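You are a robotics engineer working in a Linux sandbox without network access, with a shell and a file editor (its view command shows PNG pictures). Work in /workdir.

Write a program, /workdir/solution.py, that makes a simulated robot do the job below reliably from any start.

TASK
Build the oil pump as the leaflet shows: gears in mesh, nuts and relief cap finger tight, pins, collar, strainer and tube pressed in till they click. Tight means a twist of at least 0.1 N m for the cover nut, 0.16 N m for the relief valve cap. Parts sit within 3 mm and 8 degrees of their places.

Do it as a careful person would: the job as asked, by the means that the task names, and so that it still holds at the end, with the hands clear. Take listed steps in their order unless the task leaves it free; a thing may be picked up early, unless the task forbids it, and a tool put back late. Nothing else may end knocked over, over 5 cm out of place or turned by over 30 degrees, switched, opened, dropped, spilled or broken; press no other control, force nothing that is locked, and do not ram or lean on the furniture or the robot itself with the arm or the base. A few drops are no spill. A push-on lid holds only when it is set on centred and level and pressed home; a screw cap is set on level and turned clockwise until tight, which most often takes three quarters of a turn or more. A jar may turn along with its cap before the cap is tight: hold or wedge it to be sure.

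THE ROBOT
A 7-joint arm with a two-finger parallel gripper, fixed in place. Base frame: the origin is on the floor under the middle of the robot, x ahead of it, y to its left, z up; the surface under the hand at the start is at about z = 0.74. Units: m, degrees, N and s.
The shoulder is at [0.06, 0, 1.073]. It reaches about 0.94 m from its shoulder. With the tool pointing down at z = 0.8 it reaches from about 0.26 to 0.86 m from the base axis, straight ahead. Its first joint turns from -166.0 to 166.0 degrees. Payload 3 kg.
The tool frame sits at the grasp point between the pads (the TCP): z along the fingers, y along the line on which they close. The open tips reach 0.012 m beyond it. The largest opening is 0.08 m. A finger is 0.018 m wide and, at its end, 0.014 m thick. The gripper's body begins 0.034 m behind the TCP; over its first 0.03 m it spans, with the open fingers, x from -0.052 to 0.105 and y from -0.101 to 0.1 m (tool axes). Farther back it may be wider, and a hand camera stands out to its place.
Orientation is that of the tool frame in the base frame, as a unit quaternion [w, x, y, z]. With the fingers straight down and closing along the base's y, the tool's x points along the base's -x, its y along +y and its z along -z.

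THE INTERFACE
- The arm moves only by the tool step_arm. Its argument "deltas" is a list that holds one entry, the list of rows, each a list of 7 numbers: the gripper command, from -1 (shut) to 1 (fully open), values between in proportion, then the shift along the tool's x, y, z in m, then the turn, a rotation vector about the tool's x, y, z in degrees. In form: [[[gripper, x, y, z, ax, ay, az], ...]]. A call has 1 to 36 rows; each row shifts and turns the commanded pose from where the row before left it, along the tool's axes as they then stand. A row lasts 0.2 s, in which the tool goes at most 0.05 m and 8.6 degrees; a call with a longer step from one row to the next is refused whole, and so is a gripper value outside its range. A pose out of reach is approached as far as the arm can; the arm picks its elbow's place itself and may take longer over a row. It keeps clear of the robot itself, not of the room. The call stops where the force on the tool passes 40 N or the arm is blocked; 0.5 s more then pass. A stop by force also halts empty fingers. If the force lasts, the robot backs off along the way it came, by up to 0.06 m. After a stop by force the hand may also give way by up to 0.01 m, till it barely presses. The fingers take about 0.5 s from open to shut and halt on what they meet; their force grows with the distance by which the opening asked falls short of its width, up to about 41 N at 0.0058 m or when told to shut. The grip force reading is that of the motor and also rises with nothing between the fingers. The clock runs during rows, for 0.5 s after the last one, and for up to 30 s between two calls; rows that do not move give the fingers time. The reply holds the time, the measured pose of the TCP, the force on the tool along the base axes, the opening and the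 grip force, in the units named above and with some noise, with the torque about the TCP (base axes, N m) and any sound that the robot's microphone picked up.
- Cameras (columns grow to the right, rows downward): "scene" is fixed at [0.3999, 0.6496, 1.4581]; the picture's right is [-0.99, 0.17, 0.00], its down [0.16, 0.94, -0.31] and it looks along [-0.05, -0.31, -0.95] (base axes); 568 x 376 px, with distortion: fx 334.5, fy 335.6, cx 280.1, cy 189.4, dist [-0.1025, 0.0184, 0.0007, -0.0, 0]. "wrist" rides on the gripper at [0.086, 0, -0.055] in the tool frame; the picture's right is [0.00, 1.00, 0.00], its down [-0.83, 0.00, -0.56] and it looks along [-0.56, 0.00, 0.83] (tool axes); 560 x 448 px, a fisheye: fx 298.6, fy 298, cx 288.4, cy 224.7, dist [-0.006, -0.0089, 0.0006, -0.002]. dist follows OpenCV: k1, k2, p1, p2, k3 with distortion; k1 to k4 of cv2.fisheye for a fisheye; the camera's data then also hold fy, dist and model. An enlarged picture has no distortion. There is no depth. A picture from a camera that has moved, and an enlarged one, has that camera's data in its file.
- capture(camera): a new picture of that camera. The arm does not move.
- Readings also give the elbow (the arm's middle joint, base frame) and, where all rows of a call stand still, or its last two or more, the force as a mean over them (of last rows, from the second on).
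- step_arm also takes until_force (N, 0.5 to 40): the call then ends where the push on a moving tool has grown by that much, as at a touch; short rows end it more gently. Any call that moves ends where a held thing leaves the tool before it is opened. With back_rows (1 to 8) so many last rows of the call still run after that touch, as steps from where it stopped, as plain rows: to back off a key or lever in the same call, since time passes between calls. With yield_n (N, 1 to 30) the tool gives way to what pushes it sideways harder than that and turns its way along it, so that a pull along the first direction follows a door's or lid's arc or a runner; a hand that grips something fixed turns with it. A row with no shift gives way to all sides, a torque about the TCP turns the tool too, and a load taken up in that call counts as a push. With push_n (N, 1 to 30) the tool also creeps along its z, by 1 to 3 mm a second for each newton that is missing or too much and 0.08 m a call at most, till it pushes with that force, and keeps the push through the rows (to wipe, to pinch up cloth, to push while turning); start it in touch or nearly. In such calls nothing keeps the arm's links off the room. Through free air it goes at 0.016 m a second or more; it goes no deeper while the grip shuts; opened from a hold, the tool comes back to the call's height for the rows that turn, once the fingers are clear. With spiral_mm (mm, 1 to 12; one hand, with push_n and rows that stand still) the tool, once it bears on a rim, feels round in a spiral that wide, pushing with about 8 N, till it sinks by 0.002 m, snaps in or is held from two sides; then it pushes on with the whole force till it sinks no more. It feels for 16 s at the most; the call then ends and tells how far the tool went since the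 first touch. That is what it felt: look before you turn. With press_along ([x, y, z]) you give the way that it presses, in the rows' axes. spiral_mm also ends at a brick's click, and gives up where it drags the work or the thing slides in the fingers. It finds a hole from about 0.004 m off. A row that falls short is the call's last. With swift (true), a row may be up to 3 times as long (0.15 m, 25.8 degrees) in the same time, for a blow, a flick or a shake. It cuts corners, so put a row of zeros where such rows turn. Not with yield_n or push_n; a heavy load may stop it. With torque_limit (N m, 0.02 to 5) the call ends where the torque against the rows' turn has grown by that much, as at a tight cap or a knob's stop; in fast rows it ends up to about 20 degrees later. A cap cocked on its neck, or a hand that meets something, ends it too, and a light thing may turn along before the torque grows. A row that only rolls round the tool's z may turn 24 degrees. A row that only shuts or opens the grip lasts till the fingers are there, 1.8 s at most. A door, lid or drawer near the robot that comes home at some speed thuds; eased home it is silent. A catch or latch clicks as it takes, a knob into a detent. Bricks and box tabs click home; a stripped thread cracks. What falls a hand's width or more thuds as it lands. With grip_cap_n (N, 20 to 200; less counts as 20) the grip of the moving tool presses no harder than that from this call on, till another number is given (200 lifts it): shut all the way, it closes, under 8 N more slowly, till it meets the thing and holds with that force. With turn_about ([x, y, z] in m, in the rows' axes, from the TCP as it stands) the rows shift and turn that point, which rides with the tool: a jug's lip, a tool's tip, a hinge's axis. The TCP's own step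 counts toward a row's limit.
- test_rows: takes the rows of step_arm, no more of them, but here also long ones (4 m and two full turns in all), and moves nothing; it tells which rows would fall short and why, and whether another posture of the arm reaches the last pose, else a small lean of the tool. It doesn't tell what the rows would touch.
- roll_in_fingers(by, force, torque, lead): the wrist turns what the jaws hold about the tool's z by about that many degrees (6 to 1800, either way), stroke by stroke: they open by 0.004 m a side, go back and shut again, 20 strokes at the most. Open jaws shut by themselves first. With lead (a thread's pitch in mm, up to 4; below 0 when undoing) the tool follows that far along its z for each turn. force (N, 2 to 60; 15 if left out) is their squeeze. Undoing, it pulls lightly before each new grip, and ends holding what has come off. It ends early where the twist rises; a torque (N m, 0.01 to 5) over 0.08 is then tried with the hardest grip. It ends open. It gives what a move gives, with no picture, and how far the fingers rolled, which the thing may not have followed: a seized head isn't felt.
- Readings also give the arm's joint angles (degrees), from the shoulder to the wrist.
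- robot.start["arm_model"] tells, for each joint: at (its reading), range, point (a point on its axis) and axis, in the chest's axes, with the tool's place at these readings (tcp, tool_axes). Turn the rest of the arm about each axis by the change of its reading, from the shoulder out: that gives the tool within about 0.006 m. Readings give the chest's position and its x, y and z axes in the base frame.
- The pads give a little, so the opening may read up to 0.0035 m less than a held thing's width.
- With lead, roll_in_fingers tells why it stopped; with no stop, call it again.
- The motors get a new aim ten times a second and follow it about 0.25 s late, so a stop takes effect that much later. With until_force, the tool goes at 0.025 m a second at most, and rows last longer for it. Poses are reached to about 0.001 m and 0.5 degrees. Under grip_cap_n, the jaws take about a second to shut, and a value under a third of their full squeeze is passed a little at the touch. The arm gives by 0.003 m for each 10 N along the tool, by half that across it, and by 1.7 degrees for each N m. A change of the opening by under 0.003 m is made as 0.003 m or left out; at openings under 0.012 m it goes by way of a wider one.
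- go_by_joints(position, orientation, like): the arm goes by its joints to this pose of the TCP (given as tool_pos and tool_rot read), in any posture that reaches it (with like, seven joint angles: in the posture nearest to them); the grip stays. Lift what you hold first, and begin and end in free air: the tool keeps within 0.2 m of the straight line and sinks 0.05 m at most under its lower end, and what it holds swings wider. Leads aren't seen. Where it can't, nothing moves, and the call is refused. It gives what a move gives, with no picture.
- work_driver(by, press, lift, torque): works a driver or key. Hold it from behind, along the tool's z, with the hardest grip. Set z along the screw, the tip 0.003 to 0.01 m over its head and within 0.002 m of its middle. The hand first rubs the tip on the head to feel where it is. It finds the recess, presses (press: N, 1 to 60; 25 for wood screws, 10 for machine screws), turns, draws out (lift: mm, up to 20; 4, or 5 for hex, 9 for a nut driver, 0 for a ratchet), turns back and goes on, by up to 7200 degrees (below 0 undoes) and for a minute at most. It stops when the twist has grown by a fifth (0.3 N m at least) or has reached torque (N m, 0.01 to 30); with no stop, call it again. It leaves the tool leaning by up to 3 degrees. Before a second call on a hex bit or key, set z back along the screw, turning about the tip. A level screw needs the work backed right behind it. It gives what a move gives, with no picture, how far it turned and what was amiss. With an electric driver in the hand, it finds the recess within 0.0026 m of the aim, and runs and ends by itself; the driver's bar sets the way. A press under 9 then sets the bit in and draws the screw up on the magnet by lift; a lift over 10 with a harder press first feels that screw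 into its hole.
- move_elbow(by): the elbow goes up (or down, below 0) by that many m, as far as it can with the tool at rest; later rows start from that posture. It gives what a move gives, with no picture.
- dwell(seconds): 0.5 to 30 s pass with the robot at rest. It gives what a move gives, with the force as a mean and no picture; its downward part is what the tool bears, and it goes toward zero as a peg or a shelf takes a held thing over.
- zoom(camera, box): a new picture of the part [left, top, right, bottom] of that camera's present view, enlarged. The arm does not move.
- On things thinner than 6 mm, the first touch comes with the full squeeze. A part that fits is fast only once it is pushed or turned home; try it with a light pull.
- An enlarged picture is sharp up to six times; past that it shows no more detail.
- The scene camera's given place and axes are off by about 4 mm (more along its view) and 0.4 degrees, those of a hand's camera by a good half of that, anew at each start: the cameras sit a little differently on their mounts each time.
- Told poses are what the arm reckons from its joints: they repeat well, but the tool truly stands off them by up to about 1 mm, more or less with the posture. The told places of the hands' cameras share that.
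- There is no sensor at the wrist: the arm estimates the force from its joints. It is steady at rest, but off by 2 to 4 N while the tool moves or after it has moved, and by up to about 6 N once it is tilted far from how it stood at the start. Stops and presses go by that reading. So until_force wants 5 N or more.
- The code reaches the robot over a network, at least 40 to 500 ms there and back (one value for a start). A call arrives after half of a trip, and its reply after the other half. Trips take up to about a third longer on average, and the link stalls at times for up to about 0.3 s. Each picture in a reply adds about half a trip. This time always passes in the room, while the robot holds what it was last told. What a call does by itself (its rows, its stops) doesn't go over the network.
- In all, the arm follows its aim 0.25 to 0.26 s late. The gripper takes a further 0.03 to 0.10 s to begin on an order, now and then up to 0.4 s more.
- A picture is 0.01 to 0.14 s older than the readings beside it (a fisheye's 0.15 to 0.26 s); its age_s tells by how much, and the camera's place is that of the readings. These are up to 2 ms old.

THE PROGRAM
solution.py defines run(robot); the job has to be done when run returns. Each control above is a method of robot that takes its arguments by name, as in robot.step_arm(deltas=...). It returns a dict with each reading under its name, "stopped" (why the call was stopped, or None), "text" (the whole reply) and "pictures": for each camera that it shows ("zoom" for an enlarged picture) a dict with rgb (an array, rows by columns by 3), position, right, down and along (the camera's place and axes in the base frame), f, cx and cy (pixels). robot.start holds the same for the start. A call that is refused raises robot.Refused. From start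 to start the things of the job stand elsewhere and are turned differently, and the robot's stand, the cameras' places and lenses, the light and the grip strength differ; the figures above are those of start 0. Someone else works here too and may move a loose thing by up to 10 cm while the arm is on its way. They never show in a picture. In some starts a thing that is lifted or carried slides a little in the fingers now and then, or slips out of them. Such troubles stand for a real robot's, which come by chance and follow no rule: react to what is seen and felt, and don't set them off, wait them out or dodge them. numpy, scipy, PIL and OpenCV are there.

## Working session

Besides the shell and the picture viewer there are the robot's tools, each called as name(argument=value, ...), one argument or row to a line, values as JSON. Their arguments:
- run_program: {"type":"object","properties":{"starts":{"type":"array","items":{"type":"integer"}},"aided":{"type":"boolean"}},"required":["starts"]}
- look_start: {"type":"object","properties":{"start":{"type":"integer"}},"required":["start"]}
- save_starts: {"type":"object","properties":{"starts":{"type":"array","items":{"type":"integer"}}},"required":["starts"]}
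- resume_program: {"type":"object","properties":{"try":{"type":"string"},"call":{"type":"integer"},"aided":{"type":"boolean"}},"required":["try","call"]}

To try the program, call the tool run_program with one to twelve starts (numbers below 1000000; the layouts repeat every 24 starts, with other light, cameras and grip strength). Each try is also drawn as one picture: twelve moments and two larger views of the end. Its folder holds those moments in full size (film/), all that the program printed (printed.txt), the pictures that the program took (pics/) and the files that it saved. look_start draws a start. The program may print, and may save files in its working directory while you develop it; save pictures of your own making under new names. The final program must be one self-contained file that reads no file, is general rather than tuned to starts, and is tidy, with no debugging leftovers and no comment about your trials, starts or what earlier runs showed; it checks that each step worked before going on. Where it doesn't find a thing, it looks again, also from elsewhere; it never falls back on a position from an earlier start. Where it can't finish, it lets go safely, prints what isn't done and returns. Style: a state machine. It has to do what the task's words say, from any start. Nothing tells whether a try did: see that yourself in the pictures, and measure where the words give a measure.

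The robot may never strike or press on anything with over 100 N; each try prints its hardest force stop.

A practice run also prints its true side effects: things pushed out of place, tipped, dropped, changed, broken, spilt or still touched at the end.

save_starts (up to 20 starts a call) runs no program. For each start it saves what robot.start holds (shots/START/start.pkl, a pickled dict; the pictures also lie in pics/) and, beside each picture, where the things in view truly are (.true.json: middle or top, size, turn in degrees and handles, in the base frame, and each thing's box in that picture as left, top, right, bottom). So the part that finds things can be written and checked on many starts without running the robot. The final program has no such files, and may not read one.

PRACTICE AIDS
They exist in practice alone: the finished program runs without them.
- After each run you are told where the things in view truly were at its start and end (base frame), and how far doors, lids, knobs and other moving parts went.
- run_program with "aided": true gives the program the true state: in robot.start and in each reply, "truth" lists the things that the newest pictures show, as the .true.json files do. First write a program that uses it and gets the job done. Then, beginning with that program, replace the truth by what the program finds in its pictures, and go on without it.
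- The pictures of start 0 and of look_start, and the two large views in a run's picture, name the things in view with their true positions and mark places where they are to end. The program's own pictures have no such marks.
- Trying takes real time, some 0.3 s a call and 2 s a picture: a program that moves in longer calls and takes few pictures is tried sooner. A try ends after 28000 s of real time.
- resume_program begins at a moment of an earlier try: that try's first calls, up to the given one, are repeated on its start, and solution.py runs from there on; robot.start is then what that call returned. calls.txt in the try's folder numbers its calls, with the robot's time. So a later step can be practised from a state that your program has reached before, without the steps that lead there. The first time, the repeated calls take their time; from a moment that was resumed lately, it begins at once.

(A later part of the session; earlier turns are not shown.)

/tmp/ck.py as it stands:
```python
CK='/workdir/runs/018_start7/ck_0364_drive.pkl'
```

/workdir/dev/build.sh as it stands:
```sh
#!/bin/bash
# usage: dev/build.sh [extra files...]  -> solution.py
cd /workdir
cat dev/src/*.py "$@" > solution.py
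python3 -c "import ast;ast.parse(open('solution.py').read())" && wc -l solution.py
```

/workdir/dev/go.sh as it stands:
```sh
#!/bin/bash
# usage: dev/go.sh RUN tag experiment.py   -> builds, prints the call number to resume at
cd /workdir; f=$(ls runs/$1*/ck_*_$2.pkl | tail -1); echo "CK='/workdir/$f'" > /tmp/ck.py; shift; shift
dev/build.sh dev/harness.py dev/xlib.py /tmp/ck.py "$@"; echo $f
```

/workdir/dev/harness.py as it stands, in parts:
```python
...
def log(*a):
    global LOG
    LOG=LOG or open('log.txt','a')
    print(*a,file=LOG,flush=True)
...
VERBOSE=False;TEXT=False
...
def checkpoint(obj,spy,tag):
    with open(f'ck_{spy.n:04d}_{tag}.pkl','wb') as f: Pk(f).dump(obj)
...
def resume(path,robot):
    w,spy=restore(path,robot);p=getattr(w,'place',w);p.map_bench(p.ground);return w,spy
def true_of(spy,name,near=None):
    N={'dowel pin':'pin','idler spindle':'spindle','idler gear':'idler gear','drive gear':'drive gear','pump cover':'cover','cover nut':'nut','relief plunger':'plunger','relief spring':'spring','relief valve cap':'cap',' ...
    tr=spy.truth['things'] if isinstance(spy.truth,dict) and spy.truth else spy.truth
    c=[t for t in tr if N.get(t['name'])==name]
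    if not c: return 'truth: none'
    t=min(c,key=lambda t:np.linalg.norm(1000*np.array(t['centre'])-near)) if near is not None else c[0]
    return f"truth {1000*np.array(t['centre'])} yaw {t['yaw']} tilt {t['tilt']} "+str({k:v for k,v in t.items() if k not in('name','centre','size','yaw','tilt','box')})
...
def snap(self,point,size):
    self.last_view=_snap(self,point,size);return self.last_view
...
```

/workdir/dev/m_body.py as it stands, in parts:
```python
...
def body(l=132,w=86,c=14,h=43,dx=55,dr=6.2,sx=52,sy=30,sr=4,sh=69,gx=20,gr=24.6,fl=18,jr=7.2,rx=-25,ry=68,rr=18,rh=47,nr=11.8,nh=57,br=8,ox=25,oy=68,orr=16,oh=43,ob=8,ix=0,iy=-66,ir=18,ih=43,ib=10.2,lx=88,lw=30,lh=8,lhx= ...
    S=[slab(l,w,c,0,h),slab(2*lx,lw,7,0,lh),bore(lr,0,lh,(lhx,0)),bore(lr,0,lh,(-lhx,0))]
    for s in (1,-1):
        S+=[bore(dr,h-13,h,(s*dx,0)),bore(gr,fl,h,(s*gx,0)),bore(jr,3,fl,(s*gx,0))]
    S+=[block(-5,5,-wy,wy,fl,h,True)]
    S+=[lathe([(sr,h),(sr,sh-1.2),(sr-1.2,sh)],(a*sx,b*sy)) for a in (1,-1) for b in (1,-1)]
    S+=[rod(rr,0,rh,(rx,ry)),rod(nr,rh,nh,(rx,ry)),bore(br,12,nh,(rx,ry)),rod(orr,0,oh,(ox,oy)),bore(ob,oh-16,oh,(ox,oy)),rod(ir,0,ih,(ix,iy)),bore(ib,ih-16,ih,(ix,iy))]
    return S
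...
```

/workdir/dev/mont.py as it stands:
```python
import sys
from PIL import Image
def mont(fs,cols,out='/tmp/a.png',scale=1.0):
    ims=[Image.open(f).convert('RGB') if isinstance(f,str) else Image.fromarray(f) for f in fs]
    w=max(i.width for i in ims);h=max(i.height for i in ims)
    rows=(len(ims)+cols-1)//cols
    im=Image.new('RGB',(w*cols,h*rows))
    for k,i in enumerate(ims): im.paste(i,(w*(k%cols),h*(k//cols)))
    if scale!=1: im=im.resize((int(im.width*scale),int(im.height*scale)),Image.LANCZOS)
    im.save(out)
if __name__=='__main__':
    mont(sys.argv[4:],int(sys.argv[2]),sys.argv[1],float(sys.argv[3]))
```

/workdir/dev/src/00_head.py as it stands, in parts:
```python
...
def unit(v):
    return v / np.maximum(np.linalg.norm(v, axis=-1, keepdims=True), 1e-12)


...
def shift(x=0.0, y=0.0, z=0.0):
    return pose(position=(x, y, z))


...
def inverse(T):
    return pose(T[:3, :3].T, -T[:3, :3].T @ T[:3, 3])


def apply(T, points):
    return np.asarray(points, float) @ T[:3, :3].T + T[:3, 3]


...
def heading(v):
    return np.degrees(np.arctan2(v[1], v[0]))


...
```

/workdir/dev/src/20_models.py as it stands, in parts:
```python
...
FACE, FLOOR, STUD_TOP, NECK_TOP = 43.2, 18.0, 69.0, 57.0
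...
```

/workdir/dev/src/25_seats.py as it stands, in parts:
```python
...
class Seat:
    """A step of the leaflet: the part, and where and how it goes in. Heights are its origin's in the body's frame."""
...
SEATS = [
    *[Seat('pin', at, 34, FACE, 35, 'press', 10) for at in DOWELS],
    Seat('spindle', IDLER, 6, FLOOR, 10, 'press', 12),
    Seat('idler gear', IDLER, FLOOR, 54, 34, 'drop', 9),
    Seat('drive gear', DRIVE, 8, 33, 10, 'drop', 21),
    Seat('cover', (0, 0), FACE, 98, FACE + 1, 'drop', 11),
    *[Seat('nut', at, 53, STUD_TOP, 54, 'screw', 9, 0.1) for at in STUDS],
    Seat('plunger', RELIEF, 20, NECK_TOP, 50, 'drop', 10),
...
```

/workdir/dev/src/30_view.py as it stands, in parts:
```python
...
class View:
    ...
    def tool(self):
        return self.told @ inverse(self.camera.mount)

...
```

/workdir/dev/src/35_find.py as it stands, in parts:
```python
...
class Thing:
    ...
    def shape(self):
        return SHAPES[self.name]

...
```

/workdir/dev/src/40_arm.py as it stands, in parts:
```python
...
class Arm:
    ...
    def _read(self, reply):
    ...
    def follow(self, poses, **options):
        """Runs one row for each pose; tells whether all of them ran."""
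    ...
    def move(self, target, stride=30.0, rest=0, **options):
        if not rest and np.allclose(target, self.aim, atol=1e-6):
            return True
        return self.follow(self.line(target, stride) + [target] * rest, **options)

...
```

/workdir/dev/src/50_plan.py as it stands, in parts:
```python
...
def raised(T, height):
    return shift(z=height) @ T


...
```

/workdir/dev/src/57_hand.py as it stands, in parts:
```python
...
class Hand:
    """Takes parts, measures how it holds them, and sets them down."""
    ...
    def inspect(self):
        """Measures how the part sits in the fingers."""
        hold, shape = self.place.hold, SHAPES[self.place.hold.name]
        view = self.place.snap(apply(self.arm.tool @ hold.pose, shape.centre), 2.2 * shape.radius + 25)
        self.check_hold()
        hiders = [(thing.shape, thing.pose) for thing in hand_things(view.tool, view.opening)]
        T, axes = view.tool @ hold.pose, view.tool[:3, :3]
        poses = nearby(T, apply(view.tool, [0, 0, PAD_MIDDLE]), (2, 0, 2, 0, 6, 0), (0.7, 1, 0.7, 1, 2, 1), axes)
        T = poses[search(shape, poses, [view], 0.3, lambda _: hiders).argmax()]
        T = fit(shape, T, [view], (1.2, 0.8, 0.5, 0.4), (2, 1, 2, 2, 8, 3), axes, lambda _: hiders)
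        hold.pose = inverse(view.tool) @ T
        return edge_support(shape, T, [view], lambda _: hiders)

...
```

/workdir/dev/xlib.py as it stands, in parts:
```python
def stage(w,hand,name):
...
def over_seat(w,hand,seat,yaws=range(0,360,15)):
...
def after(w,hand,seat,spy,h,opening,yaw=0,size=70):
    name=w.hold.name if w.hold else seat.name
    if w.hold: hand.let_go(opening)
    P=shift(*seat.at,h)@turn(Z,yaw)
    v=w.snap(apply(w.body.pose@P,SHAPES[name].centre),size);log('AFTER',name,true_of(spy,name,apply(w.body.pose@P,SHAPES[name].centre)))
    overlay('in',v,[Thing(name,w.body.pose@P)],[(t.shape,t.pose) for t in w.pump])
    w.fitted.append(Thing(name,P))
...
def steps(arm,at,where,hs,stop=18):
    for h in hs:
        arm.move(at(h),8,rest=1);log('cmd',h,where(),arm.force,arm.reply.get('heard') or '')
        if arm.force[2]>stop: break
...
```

```bash
cd /workdir; cut -c1-220 runs/019_start7/log.txt; python3 dev/mont.py /tmp/m.png 4 0.6 runs/019_start7/o*.jpg
```

```text
 sight cover q0.83 at [424.6 200.1 753.6] lean 0.3 -> cover q0.90 at [424.9 200.3 753.4] lean 0.2 truth [426. 201. 753.] yaw -144.0 tilt 0 {'foot_top_z': [0.74, 0.766]}
   [371 t415.6] step_arm 6 {'until_force': 8} p [425.5 200.4 766.5] F [1.  0.1 0.3] M [0.   0.29 0.06] w 41.4 g 0  
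 inspect cover support 0.8234806561939695 moved [ 0.17 -0.17 -0.1 ] turned [ 0.19 -0.16 -0.05] centre in tool [-0.49 -0.16 13.28] world [425.59 200.04 783.54] lean 0.2 truth [426. 201. 783.] yaw -143.0 tilt 0 {'foot_top_
body moved [-0.03  0.6  -0.  ] [ 0.   -0.    0.07] support 0.8436838849468562
 inspect cover support 0.7835915018032715 moved [-0.03 -0.03  0.14] turned [-0.02  0.27 -0.02] centre in tool [-0.52 -0.19 13.42] world [398.85 504.51 866.43] lean 0.1 truth [399. 505. 866.] yaw -144.0 tilt 0 {'foot_top_
rise -3.4856185583648767 home tool [398.45 505.05 810.14]
cmd 102.0 [ -0.28   0.17 102.57] [ 0.3  0.4 -3.2] 
cmd 100.0 [-0.18 -0.03 99.87] [ 0.4 -0.7 -3.8] 
cmd 98.0 [-0.31 -0.05 98.07] [ 0.7 -0.2 -4.5] 
cmd 96.0 [-0.2   0.11 95.77] [-0.1  0.4 -3.7] 
cmd 94.0 [-0.25  0.03 94.47] [ 0.2 -0.1 -3.8] 
cmd 92.0 [-0.17 -0.03 92.27] [-0.8  0.5 -3.2] 
cmd 90.0 [-0.33  0.09 90.07] [ 0.4  0.9 -3.1] 
cmd 88.0 [-0.31 -0.05 87.97] [ 0.9  0.5 -3.2] 
cmd 86.0 [-0.03 -0.01 85.97] [ 0.7  1.  -3.4] 
cmd 84.0 [-0.27  0.17 83.87] [ 0.4  0.9 -3.1] 
cmd 82.0 [-0.47  0.06 82.47] [ 0.7  1.6 -3.6] 
cmd 80.0 [-0.39  0.   79.87] [ 1.   1.1 -3.3] 
cmd 78.0 [-0.52 -0.02 77.97] [ 0.8  0.9 -3.3] 
cmd 76.0 [ 0.23  0.17 76.37] [ 1.3  0.7 -3.4] 
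cmd 74.0 [ 0.23  0.17 74.07] [ 1.4  0.1 -3.1] 
cmd 72.0 [ 0.01  0.21 72.07] [ 1.2 -0.1 -2.4] 
cmd 70.0 [ 0.27  0.39 70.07] [ 1.4  0.2 -2.9] 
cmd 68.0 [ 0.04  0.07 67.87] [ 1.2 -0.1 -3.6] 
cmd 66.0 [ 0.22  0.31 65.57] [ 1.   0.1 -3.7] 
cmd 64.0 [ 0.1   0.15 64.27] [ 1.   0.6 -3.5] 
cmd 62.0 [ 0.08  0.29 62.27] [ 1.   0.3 -3.5] 
cmd 60.0 [ 0.04  0.07 60.17] [ 1.2  0.  -4.1] 
cmd 58.0 [-0.    0.35 58.07] [ 1.1 -0.9 -4.7] 
cmd 56.0 [-0.01 -0.01 55.87] [ 0.9 -1.  -5.1] 
cmd 54.0 [-0.09  0.05 53.77] [ 0.9 -1.1 -4.4] 
cmd 52.0 [ 0.22  0.31 51.57] [ 1.4 -1.7 -3.5] 
cmd 50.0 [ 0.06  0.43 50.37] [ 0.9 -1.2 -3.3] 
cmd 48.0 [ 0.18  0.59 48.17] [ 0.9 -0.8 -4. ] 
cmd 46.0 [ 0.04  0.57 45.87] [ 1.  -0.3 -3.5] 
cmd 44.0 [ 0.26  0.53 44.07] [ 0.6 -0.3 -3.7] 
cmd 42.0 [-0.1   0.59 43.87] [1.  0.  0.6] 
cmd 40.0 [-0.05  0.57 43.87] [ 0.2 -1.3  4.2] 
AFTER cover truth [400. 506. 797.] yaw -144.0 tilt 0 {'foot_top_z': [0.784, 0.81]}
 sight nut q0.79 at [378.8 277.5 746.4] lean 0.3 -> nut q0.88 at [379.1 278.1 746.4] lean 0.2 truth [380. 278. 746.] yaw 9.0 tilt 0 {'foot_top_z': [0.74, 0.752]}
   [426 t470.9] step_arm 6 {'until_force': 8} p [380.1 278.6 754.1] F [ 0.9 -1.2  0.2] M [0.12 0.14 0.16] w 27.0 g 0  
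 inspect nut support 0.8404716972336337 moved [-0.35 -0.05  0.05] turned [ 0.02 -0.21  0.17] centre in tool [-0.49 -0.06  8.85] world [379.48 278.08 776.04] lean 0.4 truth [380. 278. 776.] yaw 9.0 tilt 1 {'foot_top_z': [
body moved [-0.08 -0.17 -0.  ] [-0.    0.   -0.08] support 0.8152129725655444
 inspect nut support 0.7789188222256064 moved [-0.75  0.02  0.54] turned [ 0.2  -0.42 -0.24] centre in tool [-1.23 -0.04  9.39] world [374.53 451.13 830.38] lean 0.5 truth [375. 450. 831.] yaw 51.0 tilt 1 {'foot_top_z': 
rise -2.2803768810405245 home tool [374.21 449.13 809.26]
cmd 72.0 [52.02 30.02 72.17] [ 0.5  0.4 -0.7] 
cmd 71.0 [52.21 29.76 71.17] [ 0.4  0.1 -0.5] 
cmd 70.0 [52.04 29.88 70.17] [ 0.8  0.1 -0.1] 
cmd 69.0 [52.27 29.84 69.17] [ 0.9  0.  -0.2] 
cmd 68.0 [52.13 29.82 68.17] [ 1.1  0.3 -0.4] 
cmd 67.0 [52.1  29.96 66.97] [ 0.9  0.1 -0.3] 
cmd 66.0 [51.85 29.74 66.47] [1.6 1.  0.7] 
cmd 65.0 [51.45 29.53 66.27] [1.4 1.4 1.6] 
cmd 64.0 [51.42 29.53 66.17] [2.  2.5 3.7] 
cmd 63.0 [51.25 29.29 65.87] [1.8 2.5 5.2] 
cmd 62.0 [51.24 29.07 62.77] [2.1 2.5 1.7] 
cmd 61.0 [51.19 28.99 61.07] [2.  2.9 1.2] 
cmd 60.0 [51.16 28.98 60.47] [2.4 2.7 1.6] 
cmd 59.0 [51.16 28.98 60.47] [1.7 1.9 3.1] 
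cmd 58.0 [51.16 28.98 60.37] [1.1 1.  5.5] 
cmd 57.0 [51.16 28.98 60.37] [0.5 0.2 7.7] 
```

View /tmp/m.png

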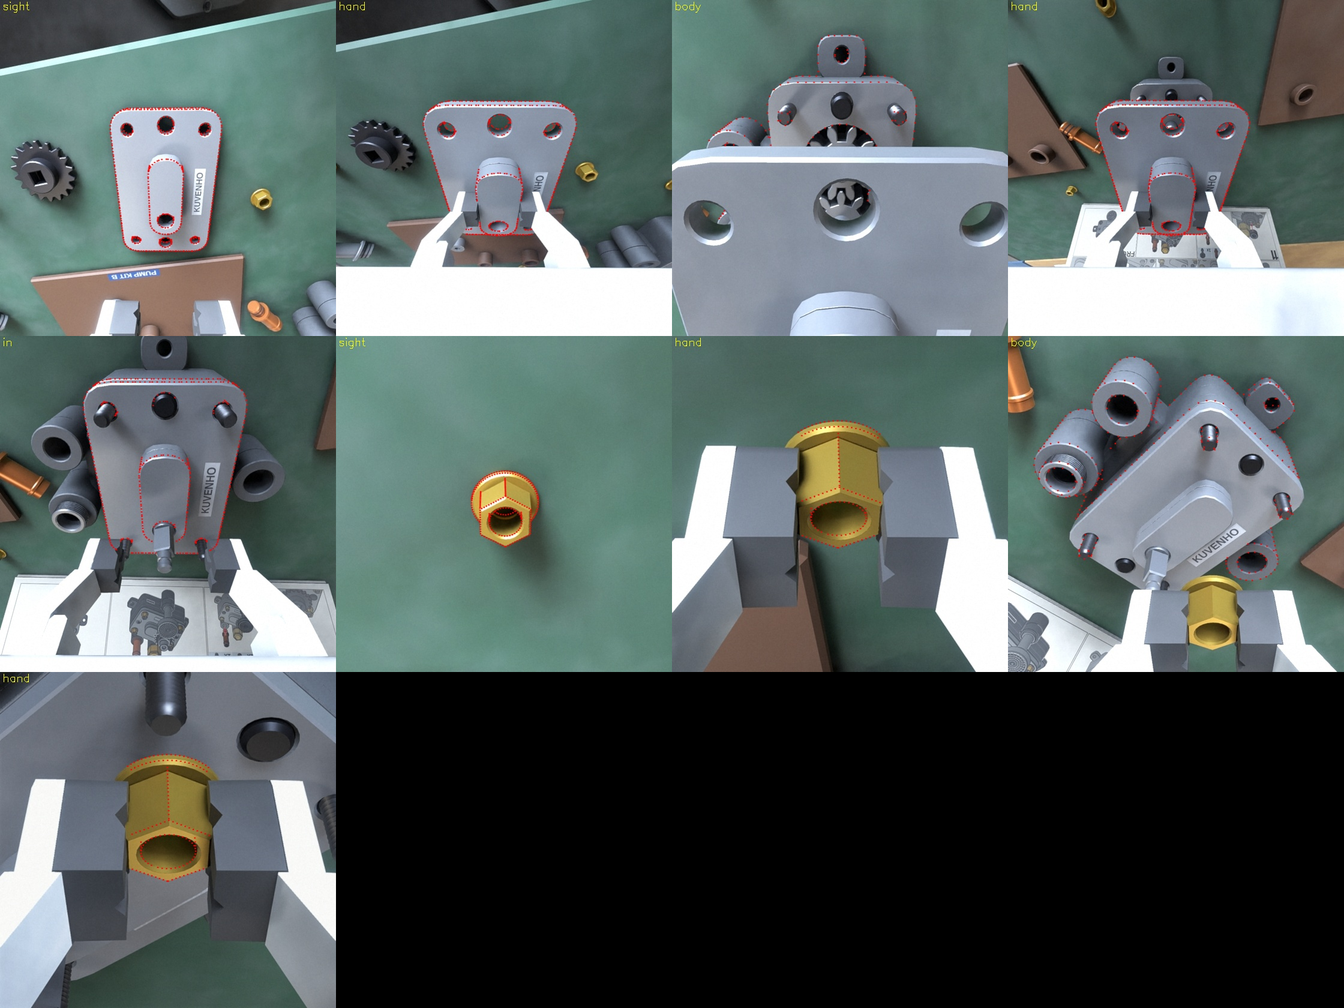

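```bash
cd /workdir; cat > /tmp/x3.py <<'EOF'
def run(robot):
    global VERBOSE,TEXT
    w,spy=resume(CK,robot);arm=w.arm;P=w.planner;hand=Hand(w);seat=SEATS[6];TEXT=True
    where=lambda:(apply(inverse(w.body.pose),arm.tool[:3,3]),heading(arm.tool[:3,0]),arm.joints[6])
    try:
        arm.move(raised(arm.tool,-0.5));log(where())
        for k in range(5):
            arm._read(spy.roll_in_fingers(by=[120,360,360,720,720][k],force=15,torque=0.15,lead=1.25));arm.aim=arm.tool.copy();arm.asked=arm.opening;log(where())
            v=w.snap(apply(w.body.pose,[*seat.at,62]),50);log(true_of(spy,'nut',v.tool[:3,3]))
    except Exception: log(traceback.format_exc());print('EXC')
EOF
dev/go.sh 019 onnut /tmp/x3.py
```

```text
2009 solution.py
runs/019_start7/ck_0454_onnut.pkl
```

resume_program(
  try="019_start7",
  call=454,
  aided=true,
)

```text
start 7: the program ran to its end; ended at 667 s after 16 calls; force stops 0; side effects: none; picture: runs/020_start7/film.png
truly, at the start (base frame, m): oil pump body middle [0.4, 0.505, 0.774], turned -144.0 degrees; idler gear middle [0.003, 0.756, 0.752], turned -67.0 degrees; drive gear middle [0.293, 0.63, 0.793], turned 154.0 degrees; pump cover middle [0.426, 0.201, 0.753], turned -144.0 degrees; relief plunger middle [0.102, 0.459, 0.751], turned -125.0 degrees; relief spring middle [0.234, 0.424, 0.755], turned -122.0 degrees; drive sprocket middle [0.476, 0.105, 0.748], turned -132.0 degrees; idler spindle middle [0.166, 0.564, 0.755], turned -1.0 degrees; dowel pin middle [0.229, 0.768, 0.746], turned -122.0 degrees; dowel pin middle [0.118, 0.407, 0.746], turned -76.0 degrees; cover nut middle [0.38, 0.278, 0.746], turned 9.0 degrees; cover nut middle [0.331, 0.378, 0.746], turned 66.0 degrees; cover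 nut middle [0.629, 0.421, 0.746], turned -25.0 degrees; relief valve cap middle [0.235, 0.352, 0.752], turned 87.0 degrees; retaining collar middle [0.585, 0.243, 0.754], turned -42.0 degrees; pickup strainer middle [0.704, 0.099, 0.76], turned 82.0 degrees
truly, at the end (base frame, m): oil pump body middle [0.4, 0.505, 0.774], turned -144.0 degrees; drive gear middle [0.416, 0.517, 0.793], turned 144.0 degrees; pump cover middle [0.4, 0.506, 0.797], turned -144.0 degrees; relief plunger middle [0.102, 0.459, 0.751], turned -125.0 degrees; relief spring middle [0.234, 0.424, 0.755], turned -122.0 degrees; drive sprocket middle [0.476, 0.105, 0.748], turned -132.0 degrees; dowel pin middle [0.444, 0.538, 0.785], turned 79.0 degrees; dowel pin middle [0.355, 0.473, 0.785], turned 120.0 degrees; cover nut middle [0.375, 0.451, 0.8], turned 36.0 degrees; cover nut middle [0.331, 0.378, 0.746], turned 66.0 degrees; cover nut middle [0.629, 0.421, 0.746], turned -25.0 degrees; relief valve cap middle [0.235, 0.352, 0.752], turned 87.0 degrees; retaining collar middle [0.585, 0.243, 0.754], turned -42.0 degrees; pickup strainer middle [0.704, 0.099, 0.76], turned 82.0 degrees; outlet tube middle [0.486, 0.406, 0.751], turned 80.0 degrees; pump kit board middle [0.58, 0.283, 0.752], turned -45.0 degrees
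```

```bash
cd /workdir; cut -c1-1100 runs/020_start7/log.txt | sed 's/| chest position.*\]\]//'; python3 dev/mont.py /tmp/m.png 5 0.5 runs/020_start7/v*.jpg
```

```text
(array([51.84, 29.78, 77.47]), np.float64(-98.91982221036668), np.float64(-26.0))
   [456 t504.9] roll_in_fingers  {'by': 120, 'force': 15, 'torque': 0.15, 'lead': 1.25} p [375.1 450.6 815.8] F [0.5 0.4 0.5] M [-0.15  0.25 -0.03] w 21.5 g 0  {'fingers rolled': 120.0, 'strokes': 2}
      TEXT time_s: 504.9 | tool_pos: [0.3751, 0.4506, 0.8158] | tool_rot: [-0.001, 0.334, 0.943, -0.004] | ft_force: [1.1, 0.4, -0.7] | mean force: [0.47, 0.38, 0.47] | ft_torque: [-0.15, 0.25, -0.03] | opening: 0.0215 | grip_force: 0.0 | joint angles: [69.1, 26.1, -13.2, 126.3, 11.8, 29.3, 85.9] | elbow: [0.1529, 0.1902, 1.3209]  | fingers rolled: 120.0 | strokes: 2
(array([51.82, 29.91, 75.47]), np.float64(140.99303814632034), np.float64(85.9))
truth [375. 451. 807.] yaw -69.0 tilt 0 {'foot_top_z': [0.801, 0.813]}
   [459 t531.7] roll_in_fingers  {'by': 360, 'force': 15, 'torque': 0.15, 'lead': 1.25} p [375.  450.8 814.7] F [ 0.5  0.  -0.8] M [0.   0.17 0.06] w 21.8 g 0  {'fingers rolled': 360.0, 'strokes': 3}
      TEXT time_s: 531.7 | tool_pos: [0.375, 0.4508, 0.8147] | tool_rot: [-0.006, 0.34, 0.941, -0.005] | ft_force: [0.4, -0.1, -0.7] | mean force: [0.47, 0.04, -0.75] | ft_torque: [0.0, 0.17, 0.06] | opening: 0.0218 | grip_force: 0.1 | joint angles: [64.1, 25.9, -8.5, 126.1, 8.6, 29.3, 88.5] | elbow: [0.1631, 0.1851, 1.322]  | fingers rolled: 360.0 | strokes: 3
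(array([52.  , 29.47, 74.43]), np.float64(140.2655821786562), np.float64(88.5))
truth [375. 451. 806.] yaw -69.0 tilt 0 {'foot_top_z': [0.8, 0.812]}
   [462 t558.8] roll_in_fingers  {'by': 360, 'force': 15, 'torque': 0.15, 'lead': 1.25} p [375.4 450.4 814.2] F [ 1.3  0.5 -1.5] M [-0.06  0.21 -0.07] w 21.8 g 0  {'fingers rolled': 360.0, 'strokes': 3}
      TEXT time_s: 558.8 | tool_pos: [0.3754, 0.4504, 0.8142] | tool_rot: [-0.007, 0.337, 0.941, -0.003] | ft_force: [1.5, 0.7, -1.6] | mean force: [1.26, 0.46, -1.54] | ft_torque: [-0.06, 0.21, -0.07] | opening: 0.0218 | grip_force: 0.0 | joint angles: [64.1, 25.9, -8.5, 126.3, 9.1, 28.9, 87.7] | elbow: [0.164, 0.1851, 1.322]  | fingers rolled: 360.0 | strokes: 3
(array([51.79, 30.31, 74.08]), np.float64(140.5887794092057), np.float64(87.7))
truth [375. 451. 805.] yaw -69.0 tilt 0 {'foot_top_z': [0.799, 0.811]}
   [465 t606.2] roll_in_fingers  {'by': 720, 'force': 15, 'torque': 0.15, 'lead': 1.25} p [375.  450.7 811.6] F [1.  0.2 0. ] M [0.01 0.27 0.07] w 21.8 g 0  {'fingers rolled': 720.0, 'strokes': 5}
      TEXT time_s: 606.2 | tool_pos: [0.375, 0.4507, 0.8116] | tool_rot: [-0.01, 0.345, 0.938, -0.002] | ft_force: [1.1, 0.2, 0.2] | mean force: [1.02, 0.19, 0.02] | ft_torque: [0.01, 0.27, 0.07] | opening: 0.0218 | grip_force: 0.1 | joint angles: [63.8, 26.2, -8.2, 126.2, 9.9, 28.6, 88.0] | elbow: [0.165, 0.1861, 1.3201]  | fingers rolled: 720.0 | strokes: 5
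(array([52.15, 29.91, 71.3 ]), np.float64(139.60725248238828), np.float64(88.0))
truth [375. 451. 802.] yaw -70.0 tilt 0 {'foot_top_z': [0.796, 0.808]}
   [468 t665.7] roll_in_fingers  {'by': 720, 'force': 15, 'torque': 0.15, 'lead': 1.25} p [375.  450.4 809.7] F [ 1.2  0.1 -0.4] M [0.   0.35 0.12] w 21.5 g 0 the twist at the wrist rose to the torque asked for {'fingers rolled': 606.0, 'strokes': 7}
      TEXT time_s: 665.7 | tool_pos: [0.375, 0.4504, 0.8097] | tool_rot: [0.004, 0.891, -0.454, -0.006] | ft_force: [1.2, 0.1, -0.4] | mean force: [1.23, 0.09, -0.41] | ft_torque: [0.0, 0.35, 0.12] | opening: 0.0215 | grip_force: 0.1 | joint angles: [32.2, 28.3, 21.3, 125.8, -19.2, 29.6, -57.9] | elbow: [0.2281, 0.1408, 1.3151]  | fingers rolled: 606.0 | strokes: 7 | stopped: the twist at the wrist rose to the torque asked for
(array([52.29, 30.41, 69.48]), np.float64(-54.00385290085731), np.float64(-57.9))
truth [375. 451. 800.] yaw 36.0 tilt 0 {'foot_top_z': [0.794, 0.806]}
```

View /tmp/m.png

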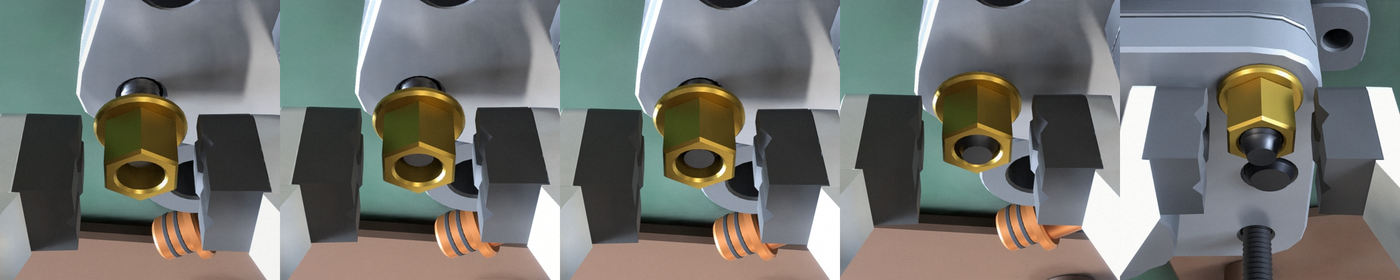

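```bash
cd /workdir; python3 - <<'EOF'
p='dev/src/57_hand.py';s=open(p).read()
s=s.replace('''        hold.pose = inverse(view.tool) @ T
''','''
        # One picture tells distance poorly, so a small change along the line of sight is mostly left out.
        was, now = apply(view.tool @ hold.pose, shape.centre), apply(T, shape.centre)
        ray = unit(now - view.eye)
        doubt = 1 / (1 + (np.linalg.norm(now - was) / 1.6) ** 4)
        hold.pose = inverse(view.tool) @ shift(*-doubt * (now - was) @ ray * ray) @ T
''').replace("shift(*-doubt * (now - was) @ ray * ray)","shift(*-doubt * np.dot(now - was, ray) * ray)")
open(p,'w').write(s)
p='dev/src/25_seats.py';s=open(p).read()
s=s.replace("Seat('cover', (0, 0), FACE, 98, FACE + 1,","Seat('cover', (0, 0), 43.8, 98, 45,").replace("Seat('nut', at, 53, STUD_TOP, 54,","Seat('nut', at, 53.8, STUD_TOP, 54,")
open(p,'w').write(s)
EOF
cat > /tmp/x3.py <<'EOF'
def run(robot):
    global VERBOSE,TEXT
    w,spy=resume(CK,robot);arm=w.arm;P=w.planner;hand=Hand(w);seat=SEATS[6];spy.n=470;arm._read(robot.start);arm.aim=arm.tool.copy();arm.asked=arm.opening
    where=lambda:(apply(inverse(w.body.pose),arm.tool[:3,3]),heading(arm.tool[:3,0]),arm.joints[6])
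    def roll(seat,name,**k):
        arm._read(spy.roll_in_fingers(**k));arm.aim=arm.tool.copy();arm.asked=arm.opening;log(apply(inverse(w.body.pose),arm.tool[:3,3]),heading(arm.tool[:3,0]),arm.joints[6])
        v=w.snap(apply(w.body.pose,[*seat.at,62]),50);log(true_of(spy,name,v.tool[:3,3]))
    try:
        for tq in (0.25,0.4): roll(seat,'nut',by=120,force=15,torque=tq,lead=1.25)
        after(w,hand,seat,spy,53.8,22)
        stage(w,hand,'nut');seat=SEATS[8];at,where,rise=over_seat(w,hand,seat)
        arm.move(at(seat.entry+1.5),8,rest=1);log(where())
        arm.follow([arm.aim]*3,push_n=9,spiral_mm=3);log(where());arm.aim=arm.tool.copy();checkpoint(w,spy,'onnut')
        roll(seat,'nut',by=1800,force=15,torque=0.25,lead=1.25)
        roll(seat,'nut',by=900,force=15,torque=0.25,lead=1.25)
        after(w,hand,seat,spy,53.8,22);checkpoint(w,spy,'nuts')
        stage(w,hand,'plunger');seat=SEATS[10];at,where,rise=over_seat(w,hand,seat)
        steps(arm,at,where,np.arange(60,seat.home+rise,-2.),6)
        after(w,hand,seat,spy,20,26);checkpoint(w,spy,'plunger')
        stage(w,hand,'spring');seat=SEATS[11];at,where,rise=over_seat(w,hand,seat)
        steps(arm,at,where,np.arange(60,seat.home+rise,-2.),6)
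        after(w,hand,seat,spy,35,26);checkpoint(w,spy,'spring')
        stage(w,hand,'cap');seat=SEATS[12];at,where,rise=over_seat(w,hand,seat);checkpoint(w,spy,'overcap')
        steps(arm,at,where,np.arange(66,40,-1.),12);checkpoint(w,spy,'oncap')
    except Exception: log(traceback.format_exc());print('EXC')
EOF
dev/go.sh 019 onnut /tmp/x3.py; tail -3 runs/020_start7/calls.txt
```

```text
2029 solution.py
runs/019_start7/ck_0454_onnut.pkl
468 665.7 s roll_in_fingers
469 666.7 s dwell
470 666.8 s zoom
```

resume_program(
  try="020_start7",
  call=470,
  aided=true,
)

```text
start 7: the program ran to its end; ended at 791 s after 98 calls; force stops 0; side effects: none; picture: runs/021_start7/film.png
truly, at the start (base frame, m): oil pump body middle [0.4, 0.505, 0.774], turned -144.0 degrees; idler gear middle [0.003, 0.756, 0.752], turned -67.0 degrees; drive gear middle [0.293, 0.63, 0.793], turned 154.0 degrees; pump cover middle [0.426, 0.201, 0.753], turned -144.0 degrees; relief plunger middle [0.102, 0.459, 0.751], turned -125.0 degrees; relief spring middle [0.234, 0.424, 0.755], turned -122.0 degrees; drive sprocket middle [0.476, 0.105, 0.748], turned -132.0 degrees; idler spindle middle [0.166, 0.564, 0.755], turned -1.0 degrees; dowel pin middle [0.229, 0.768, 0.746], turned -122.0 degrees; dowel pin middle [0.118, 0.407, 0.746], turned -76.0 degrees; cover nut middle [0.38, 0.278, 0.746], turned 9.0 degrees; cover nut middle [0.331, 0.378, 0.746], turned 66.0 degrees; cover nut middle [0.629, 0.421, 0.746], turned -25.0 degrees; relief valve cap middle [0.235, 0.352, 0.752], turned 87.0 degrees; retaining collar middle [0.585, 0.243, 0.754], turned -42.0 degrees; pickup strainer middle [0.704, 0.099, 0.76], turned 82.0 degrees
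truly, at the end (base frame, m): oil pump body middle [0.4, 0.505, 0.774], turned -144.0 degrees; drive gear middle [0.416, 0.517, 0.793], turned 144.0 degrees; pump cover middle [0.4, 0.506, 0.797], turned -144.0 degrees; relief plunger middle [0.102, 0.459, 0.751], turned -125.0 degrees; relief spring middle [0.234, 0.424, 0.755], turned -122.0 degrees; drive sprocket middle [0.476, 0.105, 0.748], turned -132.0 degrees; dowel pin middle [0.355, 0.473, 0.785], turned 120.0 degrees; cover nut middle [0.375, 0.451, 0.8], turned 35.0 degrees; cover nut middle [0.355, 0.278, 0.746], turned 60.0 degrees; cover nut middle [0.535, 0.06, 0.746], turned -68.0 degrees; cover nut middle [0.629, 0.421, 0.746], turned -25.0 degrees; relief valve cap middle [0.235, 0.352, 0.752], turned 87.0 degrees; retaining collar middle [0.585, 0.243, 0.754], turned -42.0 degrees; pickup strainer middle [0.704, 0.099, 0.76], turned 82.0 degrees; outlet tube middle [0.486, 0.406, 0.751], turned 80.0 degrees; pump kit board middle [0.58, 0.283, 0.752], turned -45.0 degrees
EXC
```

```bash
cd /workdir; cut -c1-330 runs/021_start7/log.txt; python3 dev/mont.py /tmp/m.png 5 0.5 runs/021_start7/o*.jpg
```

```text
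   [471 t677.2] roll_in_fingers  {'by': 120, 'force': 15, 'torque': 0.25, 'lead': 1.25} p [375.4 451.1 809.6] F [ 0.9  0.3 -0.6] M [-0.05  0.19  0.02] w 21.5 g 0  {'fingers rolled': 120.0, 'strokes': 2}
[51.28 29.68 69.27] -174.15458229042028 50.8
truth [375. 451. 800.] yaw 35.0 tilt 0 {'foot_top_z': [0.794, 0.806]}
   [474 t696.5] roll_in_fingers  {'by': 120, 'force': 15, 'torque': 0.4, 'lead': 1.25} p [375.3 450.9 809.9] F [ 1.3 -0.   0.2] M [ 0.02  0.26 -0.1 ] w 21.5 g 0  {'fingers rolled': 120.0, 'strokes': 3}
[51.97 30.12 69.83] -173.57643408045422 41.8
truth [375. 451. 800.] yaw 35.0 tilt 0 {'foot_top_z': [0.794, 0.806]}
AFTER nut truth [375. 451. 800.] yaw 35.0 tilt 0 {'foot_top_z': [0.794, 0.806]}
 sight nut q0.78 at [330.2 376.7 746.4] lean 0.2 -> nut q0.88 at [330.5 377.1 746.4] lean 0.3 truth [331. 378. 746.] yaw 66.0 tilt 0 {'foot_top_z': [0.74, 0.752]}
   [486 t708.9] step_arm 6 {'until_force': 8} p [330.7 377.5 754.4] F [-0.3  0.2 -0.9] M [0.15 0.17 0.17] w 26.6 g 0  
 inspect nut support 0.8918398012439225 moved [-0.34 -0.03  0.18] turned [-0.29 -0.99 -0.08] centre in tool [-0.94 -0.02  8.6 ] world [330.75 377.77 775.74] lean 1.3 truth [331. 378. 775.] yaw 66.0 tilt 0 {'foot_top_z': [0.769, 0.781]}
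lean 0.0
 inspect nut support 0.8790173599512875 moved [-0.12 -0.04  0.14] turned [-0.14  0.18 -0.12] centre in tool [-1.06 -0.06  8.74] world [356.11 278.29 771.55] lean 0.1 truth [356. 278. 771.] yaw 60.0 tilt 1 {'foot_top_z': [0.765, 0.778]}
   [499 t721.4] step_arm 3 {'until_force': 8} p [355.8 277.2 759. ] F [1.3 0.2 0.3] M [0.01 0.42 0.09] w 12.6 g 36  
   [500 t723.4] step_arm 6 {'until_force': 5} p [355.3 277.1 754.9] F [ 0.6 -0.8 -0.4] M [0.18 0.35 0.17] w 12.6 g 35 stopped in row 6: the force on the tool changed by as much as was aske 
nut q1.00 at [355.4 277.2 746.4] lean 0.1
 sight nut q1.00 at [355.4 277.2 746.4] lean 0.1 -> nut q0.88 at [354.9 276.9 746.4] lean 0.2 truth [356. 277. 746.] yaw 60.0 tilt 0 {'foot_top_z': [0.74, 0.752]}
   [508 t732.3] step_arm 6 {'until_force': 8} p [355.8 277.8 754.8] F [ 0.4  0.4 -1.3] M [0.2  0.06 0.  ] w 25.5 g 0  
 inspect nut support 0.8881896992307531 moved [-0.51  0.   -0.22] turned [-0.56 -0.87 -0.03] centre in tool [-0.17 -0.02  8.34] world [355.25 277.19 776.2 ] lean 1.2 truth [355. 277. 776.] yaw 60.0 tilt 1 {'foot_top_z': [0.77, 0.782]}
lean 0.0
 inspect nut support 0.9027927733249494 moved [-0.    0.04  0.01] turned [-0.32  0.12 -0.  ] centre in tool [-0.17  0.02  8.35] world [354.85 276.43 771.78] lean 0.4 truth [355. 277. 772.] yaw 60.0 tilt 1 {'foot_top_z': [0.765, 0.778]}
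   [521 t743.3] step_arm 3 {'until_force': 8} p [355.2 277.3 758.3] F [-0.2 -0.2  0.1] M [ 0.09  0.17 -0.04] w 12.6 g 35  
   [522 t745.2] step_arm 5 {'until_force': 5} p [355.3 277.2 754.5] F [ 0.7 -0.7 -0.6] M [ 0.22  0.22 -0.08] w 12.6 g 35 stopped in row 5: the force on the tool changed by as much as was aske 
nut q1.00 at [354.7 276.7 746.4] lean 0.3
 sight nut q1.00 at [354.7 276.7 746.4] lean 0.3 -> nut q0.88 at [354.4 276.4 746.4] lean 0.2 truth [355. 277. 746.] yaw 60.0 tilt 0 {'foot_top_z': [0.74, 0.752]}
   [530 t754.1] step_arm 6 {'until_force': 8} p [354.8 277.  753.9] F [ 0.7  0.5 -0.2] M [-0.07  0.09  0.09] w 25.5 g 0  
 inspect nut support 0.8608451242979339 moved [-0.75  0.05 -0.9 ] turned [ 0.04 -0.3  -0.4 ] centre in tool [-0.98  0.03  7.82] world [354.9  277.41 775.97] lean 0.5 truth [356. 278. 775.] yaw 61.0 tilt 0 {'foot_top_z': [0.769, 0.781]}
lean 0.0
 inspect nut support 0.8627086479708044 moved [ 0.02 -0.03  0.03] turned [ 0.01  0.26 -0.25] centre in tool [-0.96 -0.    7.85] world [354.78 276.61 771.85] lean 0.2 truth [356. 277. 771.] yaw 61.0 tilt 0 {'foot_top_z': [0.765, 0.777]}
   [543 t765.1] step_arm 3 {'until_force': 8} p [354.2 276.7 758.5] F [ 0.7 -0.8 -0.5] M [0.17 0.18 0.09] w 12.6 g 35  
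   [544 t767.0] step_arm 5 {'until_force': 5} p [354.1 276.5 754.5] F [ 0.3 -0.6  0.9] M [0.25 0.2  0.13] w 12.6 g 35 stopped in row 5: the force on the tool changed by as much as was aske 
nut q1.00 at [354.1 276.5 746.4] lean 0.2
 sight nut q1.00 at [354.1 276.5 746.4] lean 0.2 -> nut q0.87 at [354.9 276.9 746.4] lean 0.1 truth [355. 277. 746.] yaw 61.0 tilt 0 {'foot_top_z': [0.74, 0.752]}
   [552 t775.9] step_arm 6 {'until_force': 8} p [355.6 277.4 754.4] F [1.4 0.5 0.4] M [0.05 0.18 0.14] w 25.5 g 0  
 inspect nut support 0.8778022555368031 moved [-0.11  0.01 -0.14] turned [-0.1  -0.49 -0.16] centre in tool [-0.07 -0.    8.32] world [354.97 276.94 775.96] lean 0.6 truth [355. 277. 775.] yaw 61.0 tilt 0 {'foot_top_z': [0.769, 0.781]}
lean 0.0
 inspect nut support 0.8908504012278774 moved [-0.32 -0.04  0.15] turned [-0.1  -0.49 -0.07] centre in tool [-0.39 -0.04  8.47] world [355.31 277.04 771.62] lean 0.7 truth [355. 277. 771.] yaw 60.0 tilt 0 {'foot_top_z': [0.765, 0.777]}
   [565 t786.7] step_arm 3 {'until_force': 8} p [355.7 277.6 759. ] F [ 1.1  0.3 -1.2] M [ 0.01  0.25 -0.03] w 12.6 g 35  
   [566 t788.5] step_arm 6 {'until_force': 5} p [355.4 278.1 754.5] F [ 0.8  0.2 -0.3] M [0.01 0.25 0.07] w 12.6 g 34 stopped in row 6: the force on the tool changed by as much as was aske 
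nut q1.00 at [355.2 277.6 746.4] lean 0.4
Traceback (most recent call last):
  File "solution.py", line 2015, in run
    stage(w,hand,'nut');seat=SEATS[8];at,where,rise=over_seat(w,hand,seat)
                                                    ~~~~~~~~~^^^^^^^^^^^^^
  File "solution.py", line 1978, in over_seat
    st=P.places(w.hold,goals(),arm.joints,seat.spare+5)[0];w.hover(st,seat.entry-seat.home+90)
       ~~~~~~~~^^^^^^^^^^^^^^^^^^^^^^^^^^^^^^^^^^^^^^^^
  File "solution.py", line 1524, in places
    tool = goal @ inverse(hold.pose)
                          ^^^^^^^^^
AttributeError: 'NoneType' object has no attribute 'pose'
```

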